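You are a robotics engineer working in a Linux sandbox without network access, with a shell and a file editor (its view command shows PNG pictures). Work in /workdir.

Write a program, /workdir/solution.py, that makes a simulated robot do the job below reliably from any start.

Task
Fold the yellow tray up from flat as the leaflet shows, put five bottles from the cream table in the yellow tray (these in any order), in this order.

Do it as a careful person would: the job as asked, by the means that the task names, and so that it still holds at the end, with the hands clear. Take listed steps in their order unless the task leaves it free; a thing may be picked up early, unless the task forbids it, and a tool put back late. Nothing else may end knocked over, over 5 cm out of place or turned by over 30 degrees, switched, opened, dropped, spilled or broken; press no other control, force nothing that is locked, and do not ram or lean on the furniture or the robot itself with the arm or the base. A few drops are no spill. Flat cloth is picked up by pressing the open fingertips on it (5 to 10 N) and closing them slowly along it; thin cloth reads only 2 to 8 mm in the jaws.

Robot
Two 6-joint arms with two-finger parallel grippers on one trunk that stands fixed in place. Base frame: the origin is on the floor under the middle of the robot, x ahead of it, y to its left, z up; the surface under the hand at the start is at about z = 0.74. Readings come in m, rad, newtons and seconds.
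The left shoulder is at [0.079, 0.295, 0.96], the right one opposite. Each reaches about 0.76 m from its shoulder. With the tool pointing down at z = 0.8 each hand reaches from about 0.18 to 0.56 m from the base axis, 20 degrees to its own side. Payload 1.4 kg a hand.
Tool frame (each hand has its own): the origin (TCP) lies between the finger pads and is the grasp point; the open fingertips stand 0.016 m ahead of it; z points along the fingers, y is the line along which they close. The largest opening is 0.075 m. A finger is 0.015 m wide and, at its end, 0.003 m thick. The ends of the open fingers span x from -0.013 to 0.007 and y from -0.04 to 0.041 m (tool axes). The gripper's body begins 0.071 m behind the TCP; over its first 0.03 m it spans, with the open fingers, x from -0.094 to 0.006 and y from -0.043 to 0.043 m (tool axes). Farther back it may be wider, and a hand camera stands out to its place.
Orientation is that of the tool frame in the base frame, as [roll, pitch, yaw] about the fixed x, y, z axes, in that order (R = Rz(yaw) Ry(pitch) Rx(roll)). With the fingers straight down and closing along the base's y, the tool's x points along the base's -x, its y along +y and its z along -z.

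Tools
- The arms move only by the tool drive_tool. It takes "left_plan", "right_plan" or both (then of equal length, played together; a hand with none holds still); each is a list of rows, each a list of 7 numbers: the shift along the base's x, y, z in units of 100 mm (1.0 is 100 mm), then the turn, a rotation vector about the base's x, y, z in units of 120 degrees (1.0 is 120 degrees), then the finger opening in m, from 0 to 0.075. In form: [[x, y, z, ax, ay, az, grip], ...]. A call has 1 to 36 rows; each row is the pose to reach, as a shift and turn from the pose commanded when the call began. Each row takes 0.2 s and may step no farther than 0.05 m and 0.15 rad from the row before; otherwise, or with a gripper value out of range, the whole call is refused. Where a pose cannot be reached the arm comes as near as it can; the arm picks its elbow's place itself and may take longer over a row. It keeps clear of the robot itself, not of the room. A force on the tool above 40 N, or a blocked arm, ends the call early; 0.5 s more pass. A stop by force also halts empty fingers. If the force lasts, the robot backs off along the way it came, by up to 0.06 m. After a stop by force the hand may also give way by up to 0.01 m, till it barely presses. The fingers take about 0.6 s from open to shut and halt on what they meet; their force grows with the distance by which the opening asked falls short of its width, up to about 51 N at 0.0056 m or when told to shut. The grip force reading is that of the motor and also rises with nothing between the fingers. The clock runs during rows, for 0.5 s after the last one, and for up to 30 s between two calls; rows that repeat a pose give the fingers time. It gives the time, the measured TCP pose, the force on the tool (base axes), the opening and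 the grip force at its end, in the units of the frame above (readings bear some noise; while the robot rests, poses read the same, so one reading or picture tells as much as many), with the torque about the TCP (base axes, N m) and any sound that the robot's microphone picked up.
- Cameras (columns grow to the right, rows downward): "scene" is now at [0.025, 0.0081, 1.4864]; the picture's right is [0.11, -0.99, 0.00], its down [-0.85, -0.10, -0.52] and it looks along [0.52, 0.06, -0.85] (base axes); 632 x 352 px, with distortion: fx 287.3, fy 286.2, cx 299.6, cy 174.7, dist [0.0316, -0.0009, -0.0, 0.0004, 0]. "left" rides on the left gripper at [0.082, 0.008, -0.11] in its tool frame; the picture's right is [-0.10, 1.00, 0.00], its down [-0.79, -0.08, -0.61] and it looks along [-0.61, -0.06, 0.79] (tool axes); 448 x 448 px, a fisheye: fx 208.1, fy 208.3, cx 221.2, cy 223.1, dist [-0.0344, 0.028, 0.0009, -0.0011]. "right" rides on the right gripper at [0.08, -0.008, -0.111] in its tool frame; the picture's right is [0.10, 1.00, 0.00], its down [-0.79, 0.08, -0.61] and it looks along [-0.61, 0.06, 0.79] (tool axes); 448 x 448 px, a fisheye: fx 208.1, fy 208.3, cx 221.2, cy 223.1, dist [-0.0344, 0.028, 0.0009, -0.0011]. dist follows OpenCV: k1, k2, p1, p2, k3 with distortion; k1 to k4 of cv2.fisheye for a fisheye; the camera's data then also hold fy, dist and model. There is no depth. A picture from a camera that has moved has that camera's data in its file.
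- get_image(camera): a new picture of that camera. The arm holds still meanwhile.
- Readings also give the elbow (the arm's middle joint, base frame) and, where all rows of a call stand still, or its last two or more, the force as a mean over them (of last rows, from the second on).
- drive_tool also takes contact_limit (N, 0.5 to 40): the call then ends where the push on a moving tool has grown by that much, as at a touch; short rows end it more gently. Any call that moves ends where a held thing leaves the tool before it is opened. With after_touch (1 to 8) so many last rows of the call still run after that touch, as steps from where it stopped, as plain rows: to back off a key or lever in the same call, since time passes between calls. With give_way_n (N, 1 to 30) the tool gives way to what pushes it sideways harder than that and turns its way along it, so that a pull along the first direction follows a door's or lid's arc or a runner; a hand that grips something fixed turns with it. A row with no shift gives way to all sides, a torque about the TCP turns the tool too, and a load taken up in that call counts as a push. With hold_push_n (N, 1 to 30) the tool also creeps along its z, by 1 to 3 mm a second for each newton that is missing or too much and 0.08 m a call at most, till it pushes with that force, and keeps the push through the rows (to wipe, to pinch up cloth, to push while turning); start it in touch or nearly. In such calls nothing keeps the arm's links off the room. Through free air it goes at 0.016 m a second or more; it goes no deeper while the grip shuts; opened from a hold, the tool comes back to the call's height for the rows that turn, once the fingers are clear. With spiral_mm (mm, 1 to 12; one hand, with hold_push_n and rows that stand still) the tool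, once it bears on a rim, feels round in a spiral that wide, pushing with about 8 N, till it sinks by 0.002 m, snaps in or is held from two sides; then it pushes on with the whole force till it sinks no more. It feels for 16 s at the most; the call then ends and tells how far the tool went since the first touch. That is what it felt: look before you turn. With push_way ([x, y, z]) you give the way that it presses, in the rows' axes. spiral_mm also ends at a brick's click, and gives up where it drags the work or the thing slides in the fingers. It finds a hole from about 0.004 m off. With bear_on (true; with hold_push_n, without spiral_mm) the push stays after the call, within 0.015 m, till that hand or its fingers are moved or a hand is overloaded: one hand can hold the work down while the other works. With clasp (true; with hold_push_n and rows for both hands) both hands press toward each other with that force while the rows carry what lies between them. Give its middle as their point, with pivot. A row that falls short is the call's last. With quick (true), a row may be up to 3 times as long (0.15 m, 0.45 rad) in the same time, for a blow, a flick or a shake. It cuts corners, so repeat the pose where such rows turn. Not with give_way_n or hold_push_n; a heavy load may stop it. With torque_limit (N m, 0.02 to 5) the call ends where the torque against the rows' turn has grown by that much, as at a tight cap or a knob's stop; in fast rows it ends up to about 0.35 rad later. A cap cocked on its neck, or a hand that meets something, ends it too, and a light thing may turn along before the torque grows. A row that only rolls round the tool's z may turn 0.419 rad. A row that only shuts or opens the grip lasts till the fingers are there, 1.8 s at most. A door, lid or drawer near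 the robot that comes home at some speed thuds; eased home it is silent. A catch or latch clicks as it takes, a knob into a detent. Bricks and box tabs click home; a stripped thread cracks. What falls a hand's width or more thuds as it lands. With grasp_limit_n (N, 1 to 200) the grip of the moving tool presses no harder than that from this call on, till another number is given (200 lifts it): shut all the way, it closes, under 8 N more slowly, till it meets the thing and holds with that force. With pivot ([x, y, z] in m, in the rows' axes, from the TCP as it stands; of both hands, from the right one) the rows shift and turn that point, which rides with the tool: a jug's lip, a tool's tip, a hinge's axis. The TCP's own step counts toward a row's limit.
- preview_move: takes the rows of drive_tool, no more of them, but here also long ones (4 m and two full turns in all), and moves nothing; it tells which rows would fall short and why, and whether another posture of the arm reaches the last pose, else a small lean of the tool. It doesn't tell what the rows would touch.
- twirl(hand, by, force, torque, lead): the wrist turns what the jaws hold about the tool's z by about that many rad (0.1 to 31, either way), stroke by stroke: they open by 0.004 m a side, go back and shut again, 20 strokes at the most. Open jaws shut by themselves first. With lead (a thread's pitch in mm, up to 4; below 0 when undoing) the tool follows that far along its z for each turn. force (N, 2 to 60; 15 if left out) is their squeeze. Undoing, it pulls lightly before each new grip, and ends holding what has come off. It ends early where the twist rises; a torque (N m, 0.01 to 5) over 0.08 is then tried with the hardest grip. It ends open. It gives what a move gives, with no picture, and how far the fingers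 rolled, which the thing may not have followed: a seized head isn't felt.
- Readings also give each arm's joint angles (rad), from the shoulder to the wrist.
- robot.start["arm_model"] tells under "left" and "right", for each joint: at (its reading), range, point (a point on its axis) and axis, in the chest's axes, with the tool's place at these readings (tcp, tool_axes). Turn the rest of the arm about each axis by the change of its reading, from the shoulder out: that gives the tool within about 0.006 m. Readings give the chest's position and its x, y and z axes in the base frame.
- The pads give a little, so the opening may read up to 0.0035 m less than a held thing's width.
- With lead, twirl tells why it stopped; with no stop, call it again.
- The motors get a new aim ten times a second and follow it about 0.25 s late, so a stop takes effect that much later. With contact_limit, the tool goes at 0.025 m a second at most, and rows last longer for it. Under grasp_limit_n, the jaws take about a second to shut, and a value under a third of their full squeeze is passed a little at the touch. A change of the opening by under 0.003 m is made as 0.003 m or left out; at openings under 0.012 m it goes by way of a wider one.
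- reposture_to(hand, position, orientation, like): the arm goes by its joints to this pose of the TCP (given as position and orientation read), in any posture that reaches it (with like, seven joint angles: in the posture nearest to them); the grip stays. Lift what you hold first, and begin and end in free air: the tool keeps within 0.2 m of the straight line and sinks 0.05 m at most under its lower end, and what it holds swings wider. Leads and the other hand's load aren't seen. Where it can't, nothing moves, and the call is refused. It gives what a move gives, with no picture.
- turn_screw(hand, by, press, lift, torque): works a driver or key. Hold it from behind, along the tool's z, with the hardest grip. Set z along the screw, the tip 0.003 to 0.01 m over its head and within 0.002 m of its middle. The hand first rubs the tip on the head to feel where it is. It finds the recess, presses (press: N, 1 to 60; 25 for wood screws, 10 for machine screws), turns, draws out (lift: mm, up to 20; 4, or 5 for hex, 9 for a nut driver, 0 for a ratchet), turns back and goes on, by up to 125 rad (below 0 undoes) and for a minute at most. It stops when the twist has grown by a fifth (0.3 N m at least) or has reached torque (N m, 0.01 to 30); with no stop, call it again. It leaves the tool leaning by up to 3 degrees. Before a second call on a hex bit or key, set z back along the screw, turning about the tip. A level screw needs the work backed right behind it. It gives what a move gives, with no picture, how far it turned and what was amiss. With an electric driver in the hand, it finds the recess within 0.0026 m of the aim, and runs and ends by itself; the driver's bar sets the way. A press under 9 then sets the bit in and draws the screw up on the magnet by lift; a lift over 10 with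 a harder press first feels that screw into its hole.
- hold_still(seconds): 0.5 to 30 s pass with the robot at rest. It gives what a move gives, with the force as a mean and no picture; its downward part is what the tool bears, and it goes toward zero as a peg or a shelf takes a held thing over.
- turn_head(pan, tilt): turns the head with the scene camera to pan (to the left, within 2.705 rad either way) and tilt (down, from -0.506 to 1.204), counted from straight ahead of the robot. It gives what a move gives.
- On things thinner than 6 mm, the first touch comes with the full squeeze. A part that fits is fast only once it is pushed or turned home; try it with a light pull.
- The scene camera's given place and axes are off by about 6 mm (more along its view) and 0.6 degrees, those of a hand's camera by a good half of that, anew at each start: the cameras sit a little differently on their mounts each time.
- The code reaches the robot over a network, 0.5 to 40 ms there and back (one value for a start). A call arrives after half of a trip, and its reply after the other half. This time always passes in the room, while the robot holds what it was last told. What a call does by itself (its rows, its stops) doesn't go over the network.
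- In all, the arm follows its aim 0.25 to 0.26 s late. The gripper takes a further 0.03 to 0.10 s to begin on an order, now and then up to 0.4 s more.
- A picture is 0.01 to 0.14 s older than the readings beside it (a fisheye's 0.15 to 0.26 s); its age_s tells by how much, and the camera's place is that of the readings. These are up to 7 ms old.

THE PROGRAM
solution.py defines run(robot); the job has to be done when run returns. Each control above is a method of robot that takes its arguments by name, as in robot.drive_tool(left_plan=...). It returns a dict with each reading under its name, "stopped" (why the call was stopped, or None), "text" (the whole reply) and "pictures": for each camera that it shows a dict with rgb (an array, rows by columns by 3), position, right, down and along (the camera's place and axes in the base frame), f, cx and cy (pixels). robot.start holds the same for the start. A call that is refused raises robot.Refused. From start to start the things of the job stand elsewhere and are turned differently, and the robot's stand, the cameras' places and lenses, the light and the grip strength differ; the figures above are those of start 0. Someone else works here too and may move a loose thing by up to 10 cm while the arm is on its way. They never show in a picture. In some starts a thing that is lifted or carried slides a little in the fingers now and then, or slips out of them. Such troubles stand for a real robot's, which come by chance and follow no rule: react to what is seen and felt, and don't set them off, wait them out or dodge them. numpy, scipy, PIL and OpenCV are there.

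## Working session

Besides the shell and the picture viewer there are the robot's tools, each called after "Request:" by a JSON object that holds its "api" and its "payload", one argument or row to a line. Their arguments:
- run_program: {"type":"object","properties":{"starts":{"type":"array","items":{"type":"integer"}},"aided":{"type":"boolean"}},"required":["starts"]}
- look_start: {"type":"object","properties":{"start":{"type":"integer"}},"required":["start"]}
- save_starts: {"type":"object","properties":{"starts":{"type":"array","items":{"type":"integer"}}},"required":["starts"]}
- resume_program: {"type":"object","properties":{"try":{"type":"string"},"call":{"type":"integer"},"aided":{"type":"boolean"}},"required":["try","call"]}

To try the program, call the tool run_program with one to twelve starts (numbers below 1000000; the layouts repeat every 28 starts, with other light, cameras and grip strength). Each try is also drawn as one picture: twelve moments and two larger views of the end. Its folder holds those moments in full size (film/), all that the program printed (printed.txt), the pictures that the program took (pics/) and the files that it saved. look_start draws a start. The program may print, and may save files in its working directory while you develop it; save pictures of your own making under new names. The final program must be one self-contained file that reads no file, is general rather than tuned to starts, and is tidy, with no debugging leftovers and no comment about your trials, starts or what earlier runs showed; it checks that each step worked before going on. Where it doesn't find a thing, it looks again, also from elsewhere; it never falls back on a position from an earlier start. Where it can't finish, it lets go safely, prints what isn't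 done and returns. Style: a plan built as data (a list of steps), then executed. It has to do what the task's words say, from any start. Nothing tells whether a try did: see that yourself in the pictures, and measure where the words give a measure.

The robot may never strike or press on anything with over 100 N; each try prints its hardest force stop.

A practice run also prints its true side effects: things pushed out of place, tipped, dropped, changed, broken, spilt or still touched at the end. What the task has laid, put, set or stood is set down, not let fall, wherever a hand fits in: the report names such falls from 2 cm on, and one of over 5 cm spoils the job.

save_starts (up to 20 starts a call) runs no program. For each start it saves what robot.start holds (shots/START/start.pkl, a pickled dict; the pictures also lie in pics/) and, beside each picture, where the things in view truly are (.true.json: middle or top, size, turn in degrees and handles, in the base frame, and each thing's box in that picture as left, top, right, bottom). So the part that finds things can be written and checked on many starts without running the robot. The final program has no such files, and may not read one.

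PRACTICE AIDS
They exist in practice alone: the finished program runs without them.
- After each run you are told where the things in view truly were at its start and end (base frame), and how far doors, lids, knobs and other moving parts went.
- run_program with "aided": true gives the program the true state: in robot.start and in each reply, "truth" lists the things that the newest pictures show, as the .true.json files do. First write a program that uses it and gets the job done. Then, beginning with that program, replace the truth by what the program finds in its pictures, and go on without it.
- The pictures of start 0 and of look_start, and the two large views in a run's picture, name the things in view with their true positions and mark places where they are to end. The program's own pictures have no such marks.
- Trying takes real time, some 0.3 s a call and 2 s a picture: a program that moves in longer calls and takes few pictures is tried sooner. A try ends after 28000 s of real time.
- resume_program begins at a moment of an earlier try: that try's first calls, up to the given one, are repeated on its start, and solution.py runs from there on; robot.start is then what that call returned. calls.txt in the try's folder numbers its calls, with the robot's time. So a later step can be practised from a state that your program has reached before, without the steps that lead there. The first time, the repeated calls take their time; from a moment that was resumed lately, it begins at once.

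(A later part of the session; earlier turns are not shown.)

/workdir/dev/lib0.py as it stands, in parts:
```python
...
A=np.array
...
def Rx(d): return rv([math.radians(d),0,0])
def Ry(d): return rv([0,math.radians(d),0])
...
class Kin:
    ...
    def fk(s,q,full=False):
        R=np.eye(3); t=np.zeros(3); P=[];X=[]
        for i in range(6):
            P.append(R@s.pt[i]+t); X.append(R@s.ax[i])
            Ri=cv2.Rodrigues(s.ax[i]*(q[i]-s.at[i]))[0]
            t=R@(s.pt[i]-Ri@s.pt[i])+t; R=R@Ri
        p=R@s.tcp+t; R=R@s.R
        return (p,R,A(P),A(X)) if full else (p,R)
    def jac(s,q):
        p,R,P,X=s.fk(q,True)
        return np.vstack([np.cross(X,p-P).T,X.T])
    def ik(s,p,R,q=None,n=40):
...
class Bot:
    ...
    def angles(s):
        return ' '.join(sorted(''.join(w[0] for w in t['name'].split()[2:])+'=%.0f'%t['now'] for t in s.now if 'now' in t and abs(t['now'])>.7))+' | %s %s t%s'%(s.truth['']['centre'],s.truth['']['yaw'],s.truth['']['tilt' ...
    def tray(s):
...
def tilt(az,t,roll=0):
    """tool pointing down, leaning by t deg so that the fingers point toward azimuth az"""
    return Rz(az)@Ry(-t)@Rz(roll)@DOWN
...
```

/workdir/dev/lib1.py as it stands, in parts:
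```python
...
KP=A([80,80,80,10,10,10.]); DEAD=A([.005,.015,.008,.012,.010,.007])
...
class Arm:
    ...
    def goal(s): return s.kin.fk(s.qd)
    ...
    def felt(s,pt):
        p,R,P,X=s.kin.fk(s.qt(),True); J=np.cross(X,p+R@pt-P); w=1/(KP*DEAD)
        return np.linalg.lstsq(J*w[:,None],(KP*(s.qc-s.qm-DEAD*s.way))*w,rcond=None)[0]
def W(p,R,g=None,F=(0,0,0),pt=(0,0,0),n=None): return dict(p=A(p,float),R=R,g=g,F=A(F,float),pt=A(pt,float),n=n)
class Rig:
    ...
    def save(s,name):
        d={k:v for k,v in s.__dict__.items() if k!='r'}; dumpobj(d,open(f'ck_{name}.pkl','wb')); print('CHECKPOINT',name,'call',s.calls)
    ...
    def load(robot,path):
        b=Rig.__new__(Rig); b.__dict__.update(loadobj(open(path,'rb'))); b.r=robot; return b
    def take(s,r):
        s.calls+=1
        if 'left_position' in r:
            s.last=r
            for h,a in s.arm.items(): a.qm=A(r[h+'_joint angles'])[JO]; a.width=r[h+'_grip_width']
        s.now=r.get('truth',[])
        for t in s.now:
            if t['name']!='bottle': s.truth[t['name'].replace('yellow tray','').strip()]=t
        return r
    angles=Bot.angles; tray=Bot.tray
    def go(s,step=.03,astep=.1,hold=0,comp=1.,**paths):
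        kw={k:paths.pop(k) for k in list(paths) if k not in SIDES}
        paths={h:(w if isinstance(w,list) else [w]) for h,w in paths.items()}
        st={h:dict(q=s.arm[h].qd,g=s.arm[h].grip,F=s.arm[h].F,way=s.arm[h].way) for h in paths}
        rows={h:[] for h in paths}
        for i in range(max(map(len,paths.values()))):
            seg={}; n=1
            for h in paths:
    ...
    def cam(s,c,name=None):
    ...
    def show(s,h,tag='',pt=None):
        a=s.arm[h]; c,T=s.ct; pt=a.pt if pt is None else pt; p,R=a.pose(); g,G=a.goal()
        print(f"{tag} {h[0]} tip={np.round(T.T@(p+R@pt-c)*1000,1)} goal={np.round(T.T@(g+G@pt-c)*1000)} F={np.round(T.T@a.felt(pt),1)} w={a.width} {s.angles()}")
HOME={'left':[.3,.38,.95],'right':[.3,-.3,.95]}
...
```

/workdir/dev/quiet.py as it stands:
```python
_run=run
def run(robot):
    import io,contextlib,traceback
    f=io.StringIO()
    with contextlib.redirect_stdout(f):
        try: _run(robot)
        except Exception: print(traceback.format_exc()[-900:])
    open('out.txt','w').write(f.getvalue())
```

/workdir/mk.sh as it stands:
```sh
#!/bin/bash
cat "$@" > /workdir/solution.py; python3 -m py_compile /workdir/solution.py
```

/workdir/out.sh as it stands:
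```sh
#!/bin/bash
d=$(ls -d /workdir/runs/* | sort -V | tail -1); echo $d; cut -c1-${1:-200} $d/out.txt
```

View /workdir/tmp/m.png

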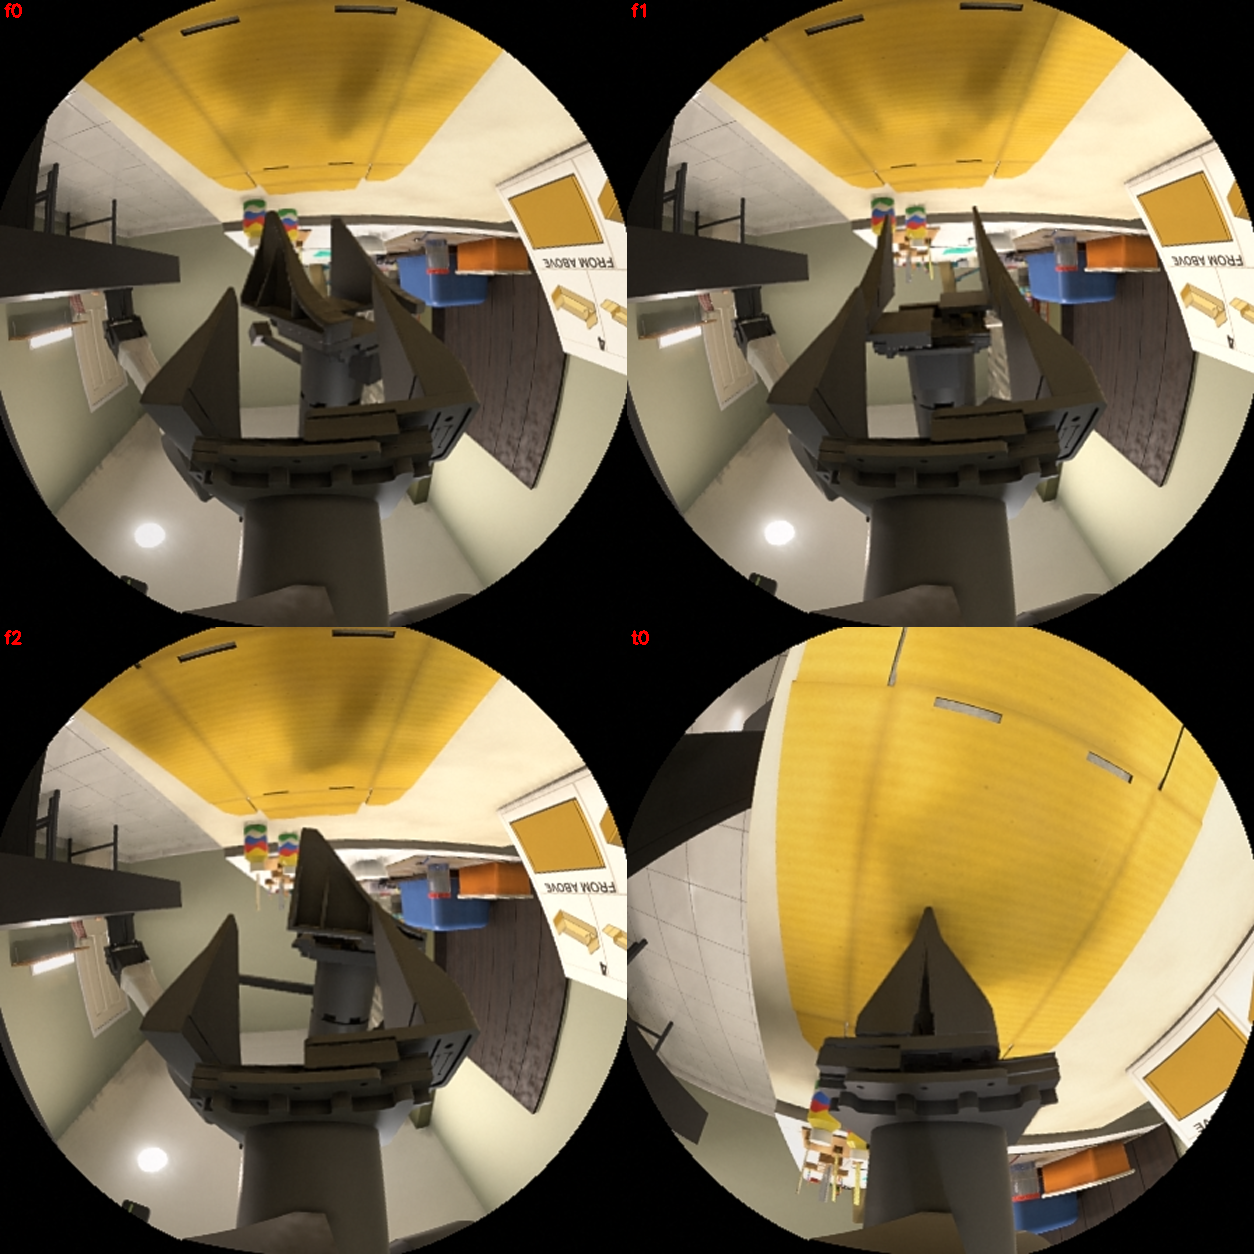

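```bash
cd /workdir
cat > dev/e13.py <<'EOF'
def run(robot):
    b=Rig.load(robot,'/workdir/runs/015_start19/ck_cal.pkl'); c,T=b.ct; L,Rr=b.arm['left'],b.arm['right']
    P=lambda x,y,z:c+T@A([x,y,z])*.001
    RR=T@tilt(75,35); Rr.pt=pr=A([0,0,.016])
    b.go(right=[W(P(-10,-50,100),RR,0,pt=pr),W(P(-10,-50,20),RR,0,pt=pr)])
    b.go(right=[W(P(-10,-50,3),RR,0,pt=pr),W(P(-10,-50,3),RR,0,F=[0,0,-25],pt=pr,n=3)],step=.005); b.show('right')
    b.save('hold'); y=70
    for lean,N in [(25,5),(25,8),(35,5),(35,8),(45,5),(45,8),(52,6)]:
        RL=T@Ry(-lean)@tilt(-90,15); sd=-np.sign((T.T@RL)[0,1]); L.pt=pl=A([.002,sd*.0375,.0195])
        b.go(left=[W(P(-123,y,30),RL,.075,pt=pl),W(P(-123,y,5),RL,pt=pl)],step=.015)
        b.go(left=[W(P(-122,y,0),RL,F=[0,0,-1],pt=pl,n=2),W(P(-117,y,0),RL,F=T@[N,0,-1],pt=pl,n=5)],step=.004); b.show('left',f'lean{lean} N{N}')
        for th in (0,8,16,24,32):
            t=math.radians(th); d=A([-math.cos(t),0,math.sin(t)]); n=A([math.sin(t),0,math.cos(t)])
            b.go(left=W(P(*(A([-69,y,0])+48*d)),RL,F=T@(-N*d+n*min(th+4,20)/5),pt=pl,n=3),step=.003); b.show('left',th)
            w=b.truth['back wall']['now']
            if th>8 and w<3: break
        if w>15: break
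        b.go(left=W(P(-123,y,30),RL,pt=pl),step=.015)
    b.save('up'); b.cam('left','l0')
EOF
./mk.sh dev/lib0.py dev/cam0.py dev/fit0.py dev/lib1.py dev/e13.py dev/quiet.py
```

```text
(no output)
```

Request:
{"api": "resume_program", "payload": {
  "try": "015_start19",
  "call": 28,
  "aided": true
}}

```text
start 19: the program ran to its end; ended at 56 s after 4 calls; force stops 1, the hardest at 40 N; side effects: none; picture: runs/020_start19/film.png
truly, at the start (base frame, m): yellow tray middle [0.431, 0.049, 0.741], turned 98.0 degrees; bottle middle [0.46, 0.326, 0.778], turned -20.0 degrees; yellow tray inside top [0.427, 0.049, 0.743], turned 98.0 degrees; bottle middle [0.596, 0.3, 0.778], turned 58.0 degrees; bottle middle [0.374, -0.218, 0.778], turned 150.0 degrees; bottle middle [0.341, 0.332, 0.778], turned -94.0 degrees; bottle middle [0.428, -0.296, 0.778], turned -58.0 degrees; yellow tray left back ear middle [0.359, -0.103, 0.741], turned to 0.0 degrees (shut 90.0, open 0.0); yellow tray right back ear middle [0.321, 0.176, 0.741], turned to 0.0 degrees (shut 90.0, open 0.0); yellow tray right wall top middle [0.408, 0.212, 0.741], turned to 0.0 degrees (shut 90.0, open 0.0); yellow tray right inner wall middle [0.405, 0.239, 0.741], turned to 0.0 degrees (shut 90.0, open 0.0); yellow tray right outer wall middle [0.412, 0.185, 0.741], turned to 0.0 degrees (shut 90.0, open 0.0); yellow tray back wall middle [0.338, 0.036, 0.741], turned to 0.0 degrees (shut 90.0, open 0.0); yellow tray left outer wall middle [0.449, -0.087, 0.741], turned to 0.0 degrees (shut 90.0, open 0.0); yellow tray left wall top middle [0.453, -0.114, 0.741], turned to 0.0 degrees (shut 90.0, open 0.0); yellow tray left inner wall middle [0.457, -0.141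, 0.741], turned to 0.0 degrees (shut 90.0, open 0.0)
truly, at the end (base frame, m): yellow tray middle [0.432, 0.05, 0.741], turned 97.0 degrees; bottle middle [0.46, 0.326, 0.778], turned -20.0 degrees; yellow tray inside top [0.429, 0.049, 0.743], turned 97.0 degrees; bottle middle [0.596, 0.3, 0.778], turned 58.0 degrees; bottle middle [0.374, -0.218, 0.778], turned 150.0 degrees; bottle middle [0.341, 0.332, 0.778], turned -94.0 degrees; bottle middle [0.428, -0.296, 0.778], turned -58.0 degrees; yellow tray right back ear middle [0.324, 0.178, 0.742], turned to 0.2 degrees (shut 90.0, open 0.0); yellow tray back wall middle [0.34, 0.038, 0.742], turned to 0.0 degrees (shut 90.0, open 0.0); yellow tray left outer wall middle [0.45, -0.086, 0.742], turned to 0.1 degrees (shut 90.0, open 0.0); yellow tray left wall top middle [0.453, -0.114, 0.742], turned to -0.0 degrees (shut 90.0, open 0.0); yellow tray right outer wall middle [0.415, 0.186, 0.742], turned to 0.0 degrees (shut 90.0, open 0.0); yellow tray left back ear middle [0.359, -0.101, 0.742], turned to 0.0 degrees (shut 90.0, open 0.0); yellow tray front wall middle [0.525, 0.062, 0.742], turned to 0.1 degrees (shut 90.0, open 0.0); yellow tray right wall top middle [0.412, 0.214, 0.742], turned to -0.0 degrees (shut 90.0, open 0.0); yellow tray left front ear middle [0.541, -0.078, 0.742], turned to 0.0 degrees (shut 90.0, open 0.0)
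truly, parts that move: yellow tray left back ear turns from 90 (shut) to 0 (open) degrees: 0 at the start, 0 to 0 on the way, 0 at the end; yellow tray right back ear turns from 90 (shut) to 0 (open) degrees: 0 at the start, 0 to 0.2 on the way, 0.2 at the end; yellow tray right wall top turns from 90 (shut) to 0 (open) degrees: 0 at the start, 0 to 0 on the way, -0 at the end; yellow tray right inner wall turns from 90 (shut) to 0 (open) degrees: 0 at the start, 0 to 0 on the way, 0 at the end; yellow tray right outer wall turns from 90 (shut) to 0 (open) degrees: 0 at the start, 0 to 0 on the way, 0 at the end; yellow tray back wall turns from 90 (shut) to 0 (open) degrees: 0 at the start, 0 to 0 on the way, 0 at the end; yellow tray left outer wall turns from 90 (shut) to 0 (open) degrees: 0 at the start, 0 to 0.1 on the way, 0.1 at the end; yellow tray left wall top turns from 90 (shut) to 0 (open) degrees: 0 at the start, 0 to 0 on the way, -0 at the end
```

```bash
cd /workdir; ./out.sh 130
```

```text
/workdir/runs/020_start19
 r tip=[-18.7 -53.7  -3. ] goal=[-10. -50.   3.] F=[ -0.6  -0.9 -21.9] w=0.0  | [0.431, 0.049, 0.741] 98.0 t0
CHECKPOINT hold call 30
   note: ['stops so far: 1, the hardest at 40 N', 'stopped in row 7 (left hand): the force on the tool passed its limit at 40 N (t
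Traceback (most recent call last):
  File "solution.py", line 336, in run
    try: _run(robot)
         ~~~~^^^^^^^
  File "solution.py", line 322, in run
    b.go(left=[W(P(-122,y,0),RL,F=[0,0,-1],pt=pl,n=2),W(P(-117,y,0),RL,F=T@[N,0,-1],pt=pl,n=5)],step=.004); b.show('left',f'lean{l
    ~~~~^^^^^^^^^^^^^^^^^^^^^^^^^^^^^^^^^^^^^^^^^^^^^^^^^^^^^^^^^^^^^^^^^^^^^^^^^^^^^^^^^^^^^^^^^^^^^^^^^^
  File "solution.py", line 257, in go
    return s.send(rows,**kw)
           ~~~~~~^^^^^^^^^^^
  File "solution.py", line 273, in send
    if 'out of reach' in r['text'] or r['stopped']: raise RuntimeError('stopped')
                                                    ^^^^^^^^^^^^^^^^^^^^^^^^^^^^^
RuntimeError: stopped
```

```bash
cd /workdir; grep -h "stopped" runs/020_start19/*.txt | cut -c1-600; tail -5 runs/020_start19/calls.txt | cut -c1-400; ls runs/020_start19/film
```

```text
   note: ['stops so far: 1, the hardest at 40 N', 'stopped in row 7 (left hand): the force on the tool passed its limit at 40 N (the readings are from after the stop); the commanded pose is now the measured one']
    if 'out of reach' in r['text'] or r['stopped']: raise RuntimeError('stopped')
RuntimeError: stopped
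28 41.9 s drive_tool
29 46.5 s drive_tool
30 48.5 s drive_tool
31 53.5 s drive_tool
32 55.8 s drive_tool
00_37s.png
01_37s.png
02_47s.png
03_47s.png
04_47s.png
05_47s.png
06_54s.png
07_54s.png
08_54s.png
09_54s.png
10_56s.png
11_56s.png
```

View /workdir/runs/020_start19/film.png

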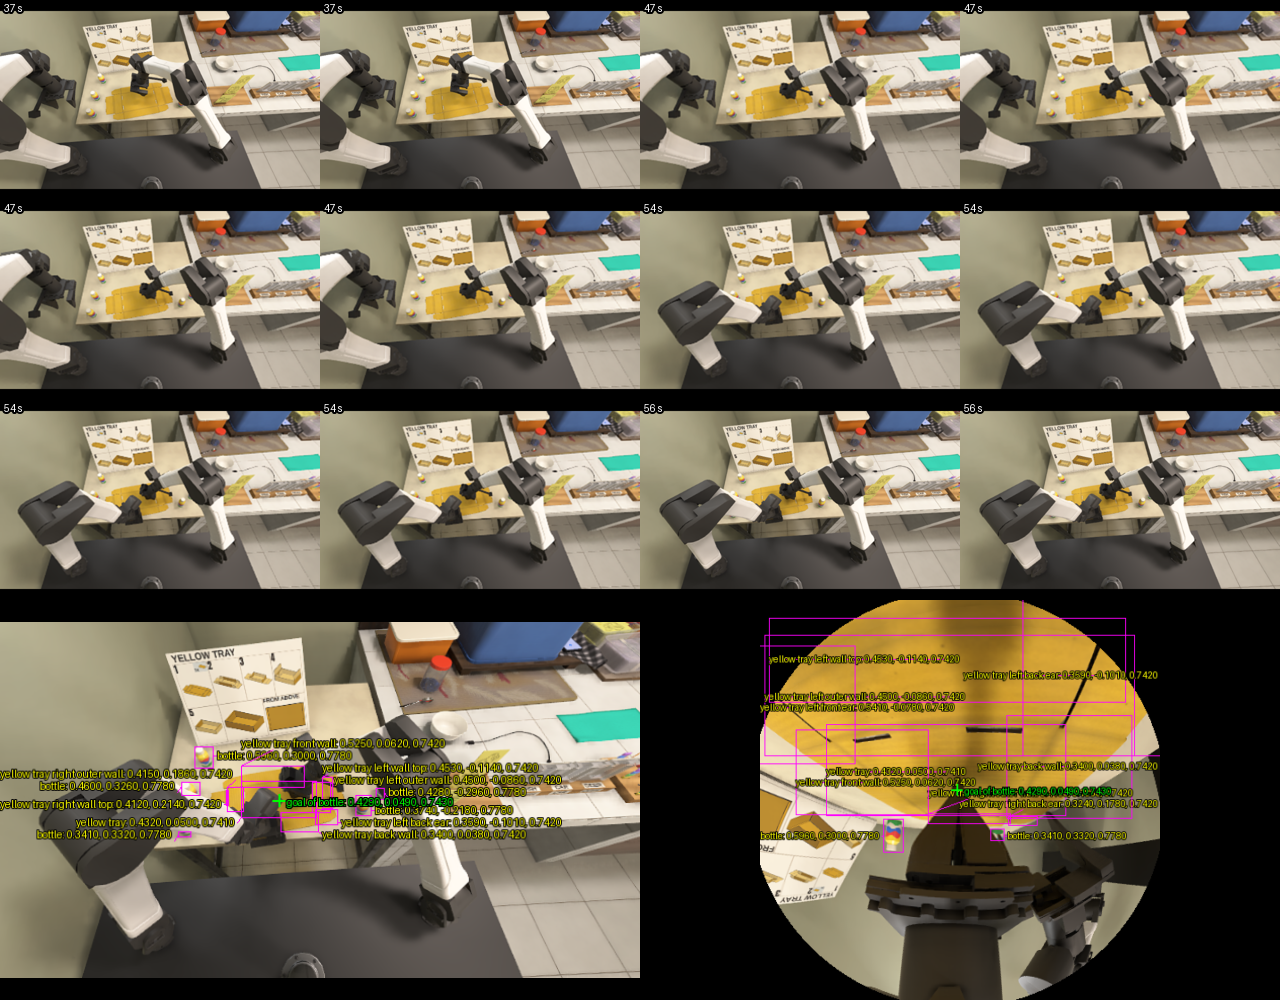

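```bash
cd /workdir; cat dev/lib0.py dev/cam0.py dev/fit0.py dev/lib1.py > tmp/L.py; cat > tmp/k.py <<'EOF'
exec(open('tmp/L.py').read())
b=Rig.load(None,'runs/015_start19/ck_cal.pkl'); c,T=b.ct; L=b.arm['left']
for RL,p in [(T@Ry(-25)@tilt(-90,15),[-.117,.07,0]),(T@Ry(-45)@tilt(-90,15),[-.117,.07,0]),(T@Rx(-15)@tilt(0,0),[-.088,.176,0]),(T@tilt(-90,15),[.088,.11,0.03])]:
    sd=-np.sign(RL[2,1]); pl=A([.002,sd*.0375,.0195])
    q,e=L.kin.ik(c+T@p-RL@pl,RL,L.qd,200); pp,R,P,X=L.kin.fk(q,True); J=np.cross(X,pp+R@pl-P).T
    C=T.T@(J/KP)@J.T@T; w,V=np.linalg.eigh(C); print(q,e); print(np.round(1/w/1000,2)); print(V.T)
    J6=L.kin.jac(q); print('force per friction',np.round(np.abs(np.linalg.inv(J6.T)[:3]*(KP*DEAD)),1))
EOF
python3 tmp/k.py
```

```text
[ 0.7916  0.357   2.4548 -0.1462  1.7448 -0.7402] 8.517457433943171e-06
[1.72 0.2  0.09]
[[-0.3542  0.1865  0.9164]
 [ 0.7684  0.6165  0.1715]
 [-0.533   0.7649 -0.3617]]
force per friction [[1.  2.1 1.9 0.1 0.1 0.2]
 [1.  2.2 2.  0.2 0.1 0.2]
 [0.  4.8 0.4 0.6 0.  0. ]]
[ 0.9913  0.4233  2.6492 -0.5862  2.1035 -0.7338] 1.8539294591117177e-06
[2.45 0.21 0.1 ]
[[ 0.5907 -0.1651 -0.7898]
 [-0.7551 -0.4582 -0.469 ]
 [-0.2845  0.8734 -0.3953]]
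force per friction [[1.3 1.4 1.2 0.1 0.2 0.2]
 [0.9 1.6 2.4 0.4 0.1 0.1]
 [0.  6.5 0.  0.6 0.  0. ]]
[0.2292 0.4749 2.2012 0.3692 1.327  0.3807] 1.810374635978476e-06
[0.93 0.21 0.1 ]
[[-0.0048  0.1766  0.9843]
 [ 0.3301  0.9294 -0.1651]
 [-0.9439  0.3241 -0.0627]]
force per friction [[0.3 3.1 2.9 0.3 0.  0.1]
 [1.3 0.6 0.5 0.1 0.  0.2]
 [0.  3.7 0.4 0.5 0.  0. ]]
[ 0.278   0.8563  1.3541  0.8227  1.332  -1.1401] 6.604912492781023e-05
[0.43 0.16 0.1 ]
[[ 0.2892 -0.1537 -0.9449]
 [ 0.3946  0.9184 -0.0286]
 [-0.8722  0.3645 -0.3262]]
force per friction [[0.2 4.5 4.5 0.4 0.  0. ]
 [0.8 1.1 1.1 0.  0.  0.1]
 [0.  2.  0.8 0.3 0.  0. ]]
```

```bash
cd /workdir; python3 - <<'EOF'
s=open('dev/lib1.py').read()
s=s.replace("F={np.round(T.T@a.felt(pt),1)} w={a.width} {s.angles()}","F={np.round(T.T@a.felt(pt),1)} Fr={np.round(T.T@A(s.last[h+'_contact_force']))} w={a.width*1000:.1f} {s.angles()}")
open('dev/lib1.py','w').write(s)
EOF
cat > dev/e13.py <<'EOF'
def run(robot):
    b=Rig.load(robot,'/workdir/runs/020_start19/ck_hold.pkl'); c,T=b.ct; L,Rr=b.arm['left'],b.arm['right']
    P=lambda x,y,z:c+T@A([x,y,z])*.001
    y=85
    for lean,N in [(25,5)]:
        RL=T@Ry(-lean)@tilt(-90,15); sd=-np.sign((T.T@RL)[0,1]); L.pt=pl=A([.002,sd*.0375,.0195])
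        b.go(left=[W(P(-123,y,30),RL,.075,pt=pl),W(P(-123,y,5),RL,pt=pl)],step=.015); b.show('left')
        b.go(left=W(P(-122,y,0),RL,F=[0,0,-1],pt=pl,n=2)); b.show('left'); print(np.round((L.qc-L.qm)*1000),np.round(L.way,1))
        for k in range(1,6):
            b.go(left=W(P(-122+k,y,0),RL,F=T@[k,0,-1],pt=pl)); b.show('left'); print(np.round((L.qc-L.qm)*1000),np.round(L.way,1))
EOF
./mk.sh dev/lib0.py dev/cam0.py dev/fit0.py dev/lib1.py dev/e13.py dev/quiet.py
```

```text
(no output)
```

Request:
{"api": "resume_program", "payload": {
  "try": "020_start19",
  "call": 30,
  "aided": true
}}

```text
start 19: the program ran to its end; ended at 58 s after 7 calls; force stops 0; side effects: stall tray is still touched; stall tray back is still touched; picture: runs/021_start19/film.png
truly, at the start (base frame, m): yellow tray middle [0.431, 0.049, 0.741], turned 98.0 degrees; bottle middle [0.46, 0.326, 0.778], turned -20.0 degrees; yellow tray inside top [0.427, 0.049, 0.743], turned 98.0 degrees; bottle middle [0.596, 0.3, 0.778], turned 58.0 degrees; bottle middle [0.374, -0.218, 0.778], turned 150.0 degrees; bottle middle [0.341, 0.332, 0.778], turned -94.0 degrees; bottle middle [0.428, -0.296, 0.778], turned -58.0 degrees; yellow tray left back ear middle [0.359, -0.103, 0.741], turned to 0.0 degrees (shut 90.0, open 0.0); yellow tray right back ear middle [0.321, 0.176, 0.741], turned to 0.0 degrees (shut 90.0, open 0.0); yellow tray right wall top middle [0.408, 0.212, 0.741], turned to 0.0 degrees (shut 90.0, open 0.0); yellow tray right inner wall middle [0.405, 0.239, 0.741], turned to 0.0 degrees (shut 90.0, open 0.0); yellow tray right outer wall middle [0.412, 0.185, 0.741], turned to 0.0 degrees (shut 90.0, open 0.0); yellow tray back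 wall middle [0.338, 0.036, 0.741], turned to 0.0 degrees (shut 90.0, open 0.0); yellow tray left outer wall middle [0.449, -0.087, 0.741], turned to 0.0 degrees (shut 90.0, open 0.0); yellow tray left wall top middle [0.453, -0.114, 0.741], turned to 0.0 degrees (shut 90.0, open 0.0); yellow tray left inner wall middle [0.457, -0.141, 0.741], turned to 0.0 degrees (shut 90.0, open 0.0)
truly, at the end (base frame, m): yellow tray middle [0.432, 0.049, 0.741], turned 97.0 degrees; bottle middle [0.46, 0.326, 0.778], turned -20.0 degrees; yellow tray inside top [0.428, 0.048, 0.743], turned 97.0 degrees; bottle middle [0.596, 0.3, 0.778], turned 58.0 degrees; bottle middle [0.374, -0.218, 0.778], turned 150.0 degrees; bottle middle [0.341, 0.332, 0.778], turned -94.0 degrees; bottle middle [0.428, -0.296, 0.778], turned -58.0 degrees; yellow tray right back ear middle [0.323, 0.177, 0.742], turned to 0.1 degrees (shut 90.0, open 0.0); yellow tray left outer wall middle [0.449, -0.087, 0.742], turned to 0.1 degrees (shut 90.0, open 0.0); yellow tray back wall middle [0.339, 0.037, 0.741], turned to 0.0 degrees (shut 90.0, open 0.0); yellow tray right outer wall middle [0.414, 0.185, 0.742], turned to 0.1 degrees (shut 90.0, open 0.0); yellow tray left wall top middle [0.453, -0.115, 0.742], turned to -0.0 degrees (shut 90.0, open 0.0); yellow tray left back ear middle [0.358, -0.102, 0.742], turned to 0.0 degrees (shut 90.0, open 0.0); yellow tray right wall top middle [0.411, 0.213, 0.742], turned to -0.0 degrees (shut 90.0, open 0.0); yellow tray front wall middle [0.524, 0.061, 0.742], turned to 0.2 degrees (shut 90.0, open 0.0); yellow tray left front ear middle [0.541, -0.079, 0.742], turned to 0.0 degrees (shut 90.0, open 0.0)
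truly, parts that move: yellow tray left back ear turns from 90 (shut) to 0 (open) degrees: 0 at the start, 0 to 0 on the way, 0 at the end; yellow tray right back ear turns from 90 (shut) to 0 (open) degrees: 0 at the start, 0 to 0.1 on the way, 0.1 at the end; yellow tray right wall top turns from 90 (shut) to 0 (open) degrees: 0 at the start, 0 to 0 on the way, -0 at the end; yellow tray right inner wall turns from 90 (shut) to 0 (open) degrees: 0 at the start, 0 to 0 on the way, 0 at the end; yellow tray right outer wall turns from 90 (shut) to 0 (open) degrees: 0 at the start, 0 to 0.1 on the way, 0.1 at the end; yellow tray back wall turns from 90 (shut) to 0 (open) degrees: 0 at the start, 0 to 0 on the way, 0 at the end; yellow tray left outer wall turns from 90 (shut) to 0 (open) degrees: 0 at the start, 0 to 0.1 on the way, 0.1 at the end; yellow tray left wall top turns from 90 (shut) to 0 (open) degrees: 0 at the start, 0 to 0 on the way, -0 at the end
```

```bash
cd /workdir; ./out.sh 130
```

```text
/workdir/runs/021_start19
 l tip=[-124.8   86.7    3.4] goal=[-123.   85.    5.] F=[-0.   0.   0.6] Fr=[ 0. -0.  3.] w=75.0  | [0.431, 0.049, 0.741] 98.0 t0
 l tip=[-124.8   86.8    2.6] goal=[-122.   85.    0.] F=[ 2.4 -1.1 -6.9] Fr=[-4.  3. 13.] w=74.8  | [0.431, 0.049, 0.741] 98.0 t0
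[ -5.  35.   7. -26.  -1. -10.] [ 0.   1.   1.  -1.   0.5 -1. ]
 l tip=[-124.8   86.1    3. ] goal=[-121.   85.   -0.] F=[ 4.3 -1.4 -9.3] Fr=[-7. -0. 14.] w=75.0  | [0.431, 0.049, 0.741] 98.0 t0
[-16.  34.  -1. -47.  10. -13.] [-1.   1.   0.2 -0.9  0.1 -1. ]
 l tip=[-124.5   87.2    2.8] goal=[-120.   85.   -0.] F=[ 5.2 -1.4 -8.6] Fr=[-11.   4.  12.] w=75.0  | [0.431, 0.049, 0.741] 98.0
[-18.  34. -14. -62.  19. -19.] [-1.   1.  -0.6 -0.7 -0.4 -1. ]
 l tip=[-123.8   88.1    2.8] goal=[-119.   85.   -0.] F=[ 6.5 -1.6 -9.3] Fr=[-10.   3.  13.] w=75.0  | [0.431, 0.049, 0.741] 98.0
[-18.  32. -17. -85.  29. -24.] [-1.   1.  -1.  -0.6 -0.8 -1. ]
 l tip=[-123.4   88.3    2.9] goal=[-118.   85.   -0.] F=[  7.8  -1.7 -10.1] Fr=[-11.   4.  13.] w=75.0  | [0.431, 0.049, 0.741] 9
[-24.  32. -23. -98.  36. -32.] [-1.   1.  -1.  -0.4 -1.  -1. ]
 l tip=[-114.9   87.1    3.6] goal=[-117.   85.   -0.] F=[ 6.4 -1.3 -5.2] Fr=[-7.  5.  5.] w=75.0  | [0.432, 0.049, 0.741] 97.0 t0
[ -12.   22.  -15. -102.   50.  -23.] [-1.   1.  -1.  -0.3 -1.  -1. ]
```

```bash
cd /workdir
cat > dev/e14.py <<'EOF'
def run(robot):
    b=Rig.load(robot,'/workdir/runs/017_start19/ck_ear.pkl'); c,T=b.ct; L,Rr=b.arm['left'],b.arm['right']
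    P=lambda x,y,z:c+T@A([x,y,z])*.001
    RL=T@Rx(-20)@tilt(0,0); sd=np.sign((T.T@RL)[1,1]); L.pt=pl=A([0,sd*.025,.0205]); x=-88
    b.go(left=[W(P(x,186,40),RL,.05,pt=pl),W(P(x,186,6),RL,pt=pl)],step=.015)
    for y,z in [(172,6),(165,14),(155,26),(142,38),(128,46),(116,50)]:
        b.go(left=W(P(x,y,z),RL,pt=pl),step=.004); b.show('left')
    b.go(left=[W(P(x,175,50),RL,pt=pl),W(P(x,175,90),RL,pt=pl)],step=.01); b.show('left'); b.cam('left','l0')
    b.save('ear2')
    al=math.radians(55); e=A([0,math.cos(al),math.sin(al)]); R0=Rx(-35)@tilt(0,35); H=A([-69,0,1.5]); p0=A([-94,110,1.5])+35*e; L.pt=np.zeros(3)
    b.go(left=[W(P(*(p0-50*R0[:,2])),T@R0,.035),W(P(*p0),T@R0,.035)],step=.015); b.show('left'); b.cam('left','l1')
    b.go(left=[W(P(*p0),T@R0,0,n=4)],hold=3); b.show('left'); b.save('pinch')
    for th in range(5,61,5):
        b.go(left=W(P(*(H+Ry(th)@(p0-H))),T@Ry(th)@R0),step=.004,astep=.04); b.show('left',th); print('      ',np.round((L.qc-L.qm-DEAD*L.way)*KP,2),b.last['left_wrist_torque'])
    b.cam('left','l2'); b.save('w60')
    b.go(left=[W(*L.goal(),.03,n=4)],hold=2); b.show('left'); b.cam('left','l3')
EOF
./mk.sh dev/lib0.py dev/cam0.py dev/fit0.py dev/lib1.py dev/e14.py dev/quiet.py
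```

```text
(no output)
```

Request:
{"api": "resume_program", "payload": {
  "try": "017_start19",
  "call": 45,
  "aided": true
}}

```text
start 19: the program ran to its end; ended at 86 s after 10 calls; force stops 0; side effects: stall tray is still touched; picture: runs/022_start19/film.png
truly, at the start (base frame, m): yellow tray middle [0.431, 0.049, 0.741], turned 98.0 degrees; bottle middle [0.46, 0.326, 0.778], turned -20.0 degrees; yellow tray inside top [0.427, 0.049, 0.743], turned 98.0 degrees; bottle middle [0.596, 0.3, 0.778], turned 58.0 degrees; bottle middle [0.374, -0.218, 0.778], turned 150.0 degrees; bottle middle [0.341, 0.332, 0.778], turned -94.0 degrees; bottle middle [0.428, -0.296, 0.778], turned -58.0 degrees; yellow tray left back ear middle [0.359, -0.103, 0.741], turned to 0.0 degrees (shut 90.0, open 0.0); yellow tray right back ear middle [0.321, 0.176, 0.741], turned to 0.0 degrees (shut 90.0, open 0.0); yellow tray right wall top middle [0.408, 0.212, 0.741], turned to 0.0 degrees (shut 90.0, open 0.0); yellow tray right inner wall middle [0.405, 0.239, 0.741], turned to 0.0 degrees (shut 90.0, open 0.0); yellow tray right outer wall middle [0.412, 0.185, 0.741], turned to 0.0 degrees (shut 90.0, open 0.0); yellow tray back wall middle [0.338, 0.036, 0.741], turned to 0.0 degrees (shut 90.0, open 0.0); yellow tray left outer wall middle [0.449, -0.087, 0.741], turned to 0.0 degrees (shut 90.0, open 0.0); yellow tray left wall top middle [0.453, -0.114, 0.741], turned to 0.0 degrees (shut 90.0, open 0.0); yellow tray left inner wall middle [0.457, -0.141, 0.741], turned to 0.0 degrees (shut 90.0, open 0.0)
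truly, at the end (base frame, m): yellow tray middle [0.431, 0.049, 0.741], turned 98.0 degrees; bottle middle [0.46, 0.326, 0.778], turned -20.0 degrees; yellow tray inside top [0.427, 0.048, 0.743], turned 98.0 degrees; bottle middle [0.596, 0.3, 0.778], turned 58.0 degrees; bottle middle [0.374, -0.218, 0.778], turned 150.0 degrees; bottle middle [0.341, 0.332, 0.778], turned -94.0 degrees; bottle middle [0.428, -0.296, 0.778], turned -58.0 degrees; yellow tray right back ear middle [0.321, 0.169, 0.761], turned to 39.3 degrees (shut 90.0, open 0.0); yellow tray back wall middle [0.338, 0.036, 0.742], turned to 0.1 degrees (shut 90.0, open 0.0); yellow tray left outer wall middle [0.449, -0.087, 0.741], turned to 0.0 degrees (shut 90.0, open 0.0); yellow tray left back ear middle [0.359, -0.103, 0.742], turned to 0.0 degrees (shut 90.0, open 0.0); yellow tray front wall middle [0.523, 0.062, 0.741], turned to 0.0 degrees (shut 90.0, open 0.0); yellow tray left wall top middle [0.453, -0.114, 0.742], turned to -0.0 degrees (shut 90.0, open 0.0); yellow tray right outer wall middle [0.412, 0.185, 0.742], turned to 0.0 degrees (shut 90.0, open 0.0); yellow tray right wall top middle [0.408, 0.212, 0.742], turned to -0.0 degrees (shut 90.0, open 0.0); yellow tray right inner wall middle [0.404, 0.239, 0.742], turned to -0.0 degrees (shut 90.0, open 0.0)
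truly, parts that move: yellow tray left back ear turns from 90 (shut) to 0 (open) degrees: 0 at the start, 0 to 0 on the way, 0 at the end; yellow tray right back ear turns from 90 (shut) to 0 (open) degrees: 0 at the start, 0 to 82.2 on the way, 39.3 at the end; yellow tray right wall top turns from 90 (shut) to 0 (open) degrees: 0 at the start, 0 to 0 on the way, -0 at the end; yellow tray right inner wall turns from 90 (shut) to 0 (open) degrees: 0 at the start, 0 to 0 on the way, -0 at the end; yellow tray right outer wall turns from 90 (shut) to 0 (open) degrees: 0 at the start, 0 to 0 on the way, 0 at the end; yellow tray back wall turns from 90 (shut) to 0 (open) degrees: 0 at the start, 0 to 0.1 on the way, 0.1 at the end; yellow tray left outer wall turns from 90 (shut) to 0 (open) degrees: 0 at the start, 0 to 0 on the way, 0 at the end; yellow tray left wall top turns from 90 (shut) to 0 (open) degrees: 0 at the start, 0 to 0 on the way, -0 at the end
```

```bash
cd /workdir; ./out.sh 160
```

```text
/workdir/runs/022_start19
 l tip=[-89.  174.7   5.5] goal=[-88. 172.   6.] F=[-0.1 -0.7 -1. ] Fr=[-1.  2.  1.] w=51.2 rbe=12 | [0.431, 0.049, 0.741] 98.0 t0
 l tip=[-88.3 171.9  13.1] goal=[-88. 165.  14.] F=[-0.3 -1.7 -1.2] Fr=[-0.  3. -1.] w=51.4 rbe=20 | [0.431, 0.049, 0.741] 98.0 t0
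 l tip=[-89.4 163.2  24. ] goal=[-88. 155.  26.] F=[-0.2 -1.7  0.1] Fr=[-1.  1. -2.] w=51.2 rbe=34 | [0.431, 0.049, 0.741] 98.0 t0
 l tip=[-90.  147.8  36.3] goal=[-88. 142.  38.] F=[ 0.1 -1.   1.1] Fr=[ 0.  1. -3.] w=51.2 rbe=53 | [0.431, 0.049, 0.741] 98.0 t0
 l tip=[-89.8 132.2  44.4] goal=[-88. 128.  46.] F=[ 0.1 -0.8  0.7] Fr=[-1.  1. -2.] w=51.2 rbe=68 | [0.431, 0.049, 0.741] 98.0 t0
 l tip=[-88.8 119.2  50.7] goal=[-88. 116.  50.] F=[ 0.  -0.8 -0. ] Fr=[-3.  1. -0.] w=51.2 rbe=82 | [0.431, 0.049, 0.741] 98.0 t0
 l tip=[-88.4 176.4  90.4] goal=[-88. 175.  90.] F=[-0.  -0.3 -0.4] Fr=[-1. -0. -3.] w=51.2 rbe=39 | [0.431, 0.049, 0.741] 98.0 t0
CHECKPOINT ear2 call 54
   note: ["left hand out of reach, approached as far as the arm can: row 6 (row 6: the arm would meet the robot's body; short by 0.011 m and 0.052 rad)"]
Traceback (most recent call last):
  File "solution.py", line 333, in run
    try: _run(robot)
         ~~~~^^^^^^^
  File "solution.py", line 322, in run
    b.go(left=[W(P(*(p0-50*R0[:,2])),T@R0,.035),W(P(*p0),T@R0,.035)],step=.015); b.show('left'); b.cam('left','l1')
    ~~~~^^^^^^^^^^^^^^^^^^^^^^^^^^^^^^^^^^^^^^^^^^^^^^^^^^^^^^^^^^^^^^^^^^^^^^^
  File "solution.py", line 257, in go
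    return s.send(rows,**kw)
           ~~~~~~^^^^^^^^^^^
  File "solution.py", line 273, in send
    if 'out of reach' in r['text'] or r['stopped']: raise RuntimeError('stopped')
                                                    ^^^^^^^^^^^^^^^^^^^^^^^^^^^^^
RuntimeError: stopped
```

```bash
cd /workdir; python3 - <<'EOF'
s=open('dev/lib0.py').read()
s=s.replace("""+' | %s %s t%s'%(s.truth['']['centre'],s.truth['']['yaw'],s.truth['']['tilt'])""","""+(' | %s %s t%s'%(s.truth['']['centre'],s.truth['']['yaw'],s.truth['']['tilt']) if s.moved() else '')
    def moved(s):
        t=s.truth['']; k=(t['centre'],t['yaw'],t['tilt']); m=k!=getattr(s,'was',None); s.was=k; return m""")
open('dev/lib0.py','w').write(s)
s=open('dev/lib1.py').read()
s=s.replace("angles=Bot.angles;","angles=Bot.angles; moved=Bot.moved;")
open('dev/lib1.py','w').write(s)
EOF
cat > dev/e15.py <<'EOF'
def run(robot):
    b=Rig.load(robot,'/workdir/runs/022_start19/ck_ear2.pkl'); c,T=b.ct; L,Rr=b.arm['left'],b.arm['right']
    P=lambda x,y,z:c+T@A([x,y,z])*.001
    RL=T@Rx(-20)@tilt(0,0); L.pt=pl=A([0,0,.0205]); x=-92
    def arc(th,r=50): t=math.radians(th); return W(P(x,110+r*math.cos(t)+3*math.sin(t),1.5+r*math.sin(t)-3*math.cos(t)),RL,0,pt=pl)
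    b.go(left=[W(P(x,180,90),RL,0,pt=pl),W(P(x,180,20),RL,0,pt=pl),arc(20)],step=.015); b.show('left')
    for top,wait in [(70,0),(70,0),(70,20),(90,0),(110,0),(130,0),(130,20)]:
        b.go(left=[arc(t) for t in range(20,top+1,10)],step=.01); b.show('left',top)
        if wait: b.take(robot.hold_still(seconds=wait))
        b.go(left=[arc(t) for t in range(top,19,-10)],step=.01); b.show('left','  back')
    b.take(robot.hold_still(seconds=20)); b.show('left','  wait')
    b.save('ear3')
EOF
./mk.sh dev/lib0.py dev/cam0.py dev/fit0.py dev/lib1.py dev/e15.py dev/quiet.py
```

```text
(no output)
```

Request:
{"api": "resume_program", "payload": {
  "try": "022_start19",
  "call": 54,
  "aided": true
}}

```text
start 19: the program ran to its end; ended at 180 s after 18 calls; force stops 0; side effects: stall tray is still touched; picture: runs/023_start19/film.png
truly, at the start (base frame, m): yellow tray middle [0.431, 0.049, 0.741], turned 98.0 degrees; bottle middle [0.46, 0.326, 0.778], turned -20.0 degrees; yellow tray inside top [0.427, 0.049, 0.743], turned 98.0 degrees; bottle middle [0.596, 0.3, 0.778], turned 58.0 degrees; bottle middle [0.374, -0.218, 0.778], turned 150.0 degrees; bottle middle [0.341, 0.332, 0.778], turned -94.0 degrees; bottle middle [0.428, -0.296, 0.778], turned -58.0 degrees; yellow tray left back ear middle [0.359, -0.103, 0.741], turned to 0.0 degrees (shut 90.0, open 0.0); yellow tray right back ear middle [0.321, 0.176, 0.741], turned to 0.0 degrees (shut 90.0, open 0.0); yellow tray right wall top middle [0.408, 0.212, 0.741], turned to 0.0 degrees (shut 90.0, open 0.0); yellow tray right inner wall middle [0.405, 0.239, 0.741], turned to 0.0 degrees (shut 90.0, open 0.0); yellow tray right outer wall middle [0.412, 0.185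, 0.741], turned to 0.0 degrees (shut 90.0, open 0.0); yellow tray back wall middle [0.338, 0.036, 0.741], turned to 0.0 degrees (shut 90.0, open 0.0); yellow tray left outer wall middle [0.449, -0.087, 0.741], turned to 0.0 degrees (shut 90.0, open 0.0); yellow tray left wall top middle [0.453, -0.114, 0.741], turned to 0.0 degrees (shut 90.0, open 0.0); yellow tray left inner wall middle [0.457, -0.141, 0.741], turned to 0.0 degrees (shut 90.0, open 0.0)
truly, at the end (base frame, m): yellow tray middle [0.431, 0.049, 0.741], turned 98.0 degrees; bottle middle [0.46, 0.326, 0.778], turned -20.0 degrees; yellow tray inside top [0.427, 0.049, 0.743], turned 98.0 degrees; bottle middle [0.596, 0.3, 0.778], turned 58.0 degrees; bottle middle [0.374, -0.218, 0.778], turned 150.0 degrees; bottle middle [0.341, 0.332, 0.778], turned -94.0 degrees; bottle middle [0.428, -0.296, 0.778], turned -58.0 degrees; yellow tray right back ear middle [0.324, 0.153, 0.771], turned to 76.5 degrees (shut 90.0, open 0.0); yellow tray back wall middle [0.338, 0.036, 0.741], turned to 0.0 degrees (shut 90.0, open 0.0); yellow tray right wall top middle [0.408, 0.212, 0.742], turned to -0.0 degrees (shut 90.0, open 0.0); yellow tray left outer wall middle [0.449, -0.087, 0.742], turned to 0.1 degrees (shut 90.0, open 0.0); yellow tray right outer wall middle [0.412, 0.185, 0.741], turned to 0.0 degrees (shut 90.0, open 0.0); yellow tray right inner wall middle [0.405, 0.239, 0.742], turned to -0.0 degrees (shut 90.0, open 0.0); yellow tray left back ear middle [0.359, -0.103, 0.742], turned to 0.0 degrees (shut 90.0, open 0.0); yellow tray front wall middle [0.523, 0.062, 0.741], turned to 0.0 degrees (shut 90.0, open 0.0); yellow tray left wall top middle [0.453, -0.114, 0.742], turned to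 -0.0 degrees (shut 90.0, open 0.0)
truly, parts that move: yellow tray left back ear turns from 90 (shut) to 0 (open) degrees: 0 at the start, 0 to 0 on the way, 0 at the end; yellow tray right back ear turns from 90 (shut) to 0 (open) degrees: 0 at the start, 0 to 130.1 on the way, 76.5 at the end; yellow tray right wall top turns from 90 (shut) to 0 (open) degrees: 0 at the start, 0 to 0 on the way, -0 at the end; yellow tray right inner wall turns from 90 (shut) to 0 (open) degrees: 0 at the start, 0 to 0 on the way, -0 at the end; yellow tray right outer wall turns from 90 (shut) to 0 (open) degrees: 0 at the start, 0 to 0 on the way, 0 at the end; yellow tray back wall turns from 90 (shut) to 0 (open) degrees: 0 at the start, 0 to 0.1 on the way, 0 at the end; yellow tray left outer wall turns from 90 (shut) to 0 (open) degrees: 0 at the start, 0 to 0.1 on the way, 0.1 at the end; yellow tray left wall top turns from 90 (shut) to 0 (open) degrees: 0 at the start, 0 to 0 on the way, -0 at the end
```

```bash
cd /workdir; ./out.sh 160
```

```text
/workdir/runs/023_start19
 l tip=[-93.6 159.5  15.3] goal=[-92. 158.  16.] F=[ 0.1 -0.7 -1.3] Fr=[-3.  3.  2.] w=0.0 rbe=44 | [0.431, 0.049, 0.741] 98.0 t0
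70 l tip=[-92.4 131.2  46.9] goal=[-92. 130.  47.] F=[-0.  -0.1  0.7] Fr=[-0.  1. -3.] w=0.0 rbe=74
  back l tip=[-92.8 158.7  14.1] goal=[-92. 158.  16.] F=[0.  0.  0.3] Fr=[0. 0. 4.] w=0.0 rbe=42
70 l tip=[-92.9 131.1  46.4] goal=[-92. 130.  47.] F=[0.1 0.2 1.2] Fr=[-0.  0. -3.] w=0.0 rbe=74
  back l tip=[-93.9 159.1  14.4] goal=[-92. 158.  16.] F=[0.1 0.  0.3] Fr=[ 1. -1.  1.] w=0.0 rbe=42
70 l tip=[-93.  130.8  46.4] goal=[-92. 130.  47.] F=[0.1 0.3 1.3] Fr=[ 0.  1. -2.] w=0.0 rbe=74
  back l tip=[-93.8 160.4  13.7] goal=[-92. 158.  16.] F=[-0.1 -0.5 -0.3] Fr=[-1. -0.  2.] w=0.0 rbe=40
90 l tip=[-93.  115.4  51.4] goal=[-92. 113.  51.] F=[ 0.1 -0.2  0.8] Fr=[-3.  3.  0.] w=0.0 rbe=90
  back l tip=[-94.7 158.5  13.9] goal=[-92. 158.  16.] F=[0.3 0.4 1.3] Fr=[-0. -0.  2.] w=0.0 rbe=44
110 l tip=[-92.9  97.7  48.1] goal=[-92.  96.  50.] F=[0.1 0.  1.3] Fr=[-3.  2.  0.] w=0.0 rbe=110
  back l tip=[-94.  159.2  15.8] goal=[-92. 158.  16.] F=[ 0.2 -0.4 -0.6] Fr=[-0. -1.  3.] w=0.0 rbe=55
130 l tip=[-93.4  82.1  38.8] goal=[-92.  80.  42.] F=[0.1 0.  1. ] Fr=[-2.  3.  1.] w=0.0 rbe=130
  back l tip=[-93.7 159.4  14.5] goal=[-92. 158.  16.] F=[ 0.  -0.2 -0.3] Fr=[ 1. -3.  2.] w=0.0 rbe=66
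130 l tip=[-93.1  82.8  40.5] goal=[-92.  80.  42.] F=[ 0.  -0.4  0.2] Fr=[-2.  3.  2.] w=0.0 rbe=128
  back l tip=[-92.9 158.4  14.1] goal=[-92. 158.  16.] F=[-0.   0.1  0.3] Fr=[ 0. -2.  2.] w=0.0 rbe=76
  wait l tip=[-94.3 159.3  13.1] goal=[-92. 158.  16.] F=[0.  0.1 0.4] Fr=[ 0. -0.  1.] w=0.0 rbe=76
CHECKPOINT ear3 call 72
```

```bash
cd /workdir
cat > dev/e15.py <<'EOF'
def run(robot):
    b=Rig.load(robot,'/workdir/runs/023_start19/ck_ear3.pkl'); c,T=b.ct; L,Rr=b.arm['left'],b.arm['right']
    P=lambda x,y,z:c+T@A([x,y,z])*.001
    RL=T@Rx(-20)@tilt(0,0); L.pt=pl=A([0,0,.0205]); x=-92
    def arc(th,r=50): t=math.radians(th); return W(P(x,110+r*math.cos(t)+3*math.sin(t),1.5+r*math.sin(t)-3*math.cos(t)),RL,0,pt=pl)
    for top,wait in [(130,0),(130,0),(130,30),(130,30),(150,0),(150,0),(150,10),(170,0),(170,10)]:
        b.go(left=[arc(t,50 if t<125 else 45) for t in range(50,top+1,10)],step=.01); b.show('left',top)
        if wait: b.take(robot.hold_still(seconds=wait))
        b.go(left=[arc(t,50 if t<125 else 45) for t in range(top,49,-10)],step=.01); b.show('left',f'  back after {wait}')
    b.save('ear4')
    al=math.radians(90); e=A([0,math.cos(al),math.sin(al)]); R0=tilt(0,20); H=A([-69,0,1.5]); p0=A([-94,110,1.5])+35*e; L.pt=np.zeros(3)
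    b.go(left=[W(P(-92,140,100),T@R0,.06),W(P(*(p0-60*R0[:,2])),T@R0,.06),W(P(*p0),T@R0,.06)],step=.015); b.show('left'); b.cam('left','l1')
    b.go(left=[W(P(*p0),T@R0,0,n=4)],hold=3); b.show('left'); b.save('pinch')
    for th in range(5,51,5):
        b.go(left=W(P(*(H+Ry(th)@(p0-H))),T@Ry(th)@R0),step=.004,astep=.04); b.show('left',th); print('      ',np.round((L.qc-L.qm-DEAD*L.way)*KP,2),b.last['left_wrist_torque'])
    b.cam('left','l2'); b.save('w60')
    b.go(left=[W(*L.goal(),.03,n=4)],hold=2); b.show('left'); b.cam('left','l3')
EOF
./mk.sh dev/lib0.py dev/cam0.py dev/fit0.py dev/lib1.py dev/e15.py dev/quiet.py
```

```text
(no output)
```

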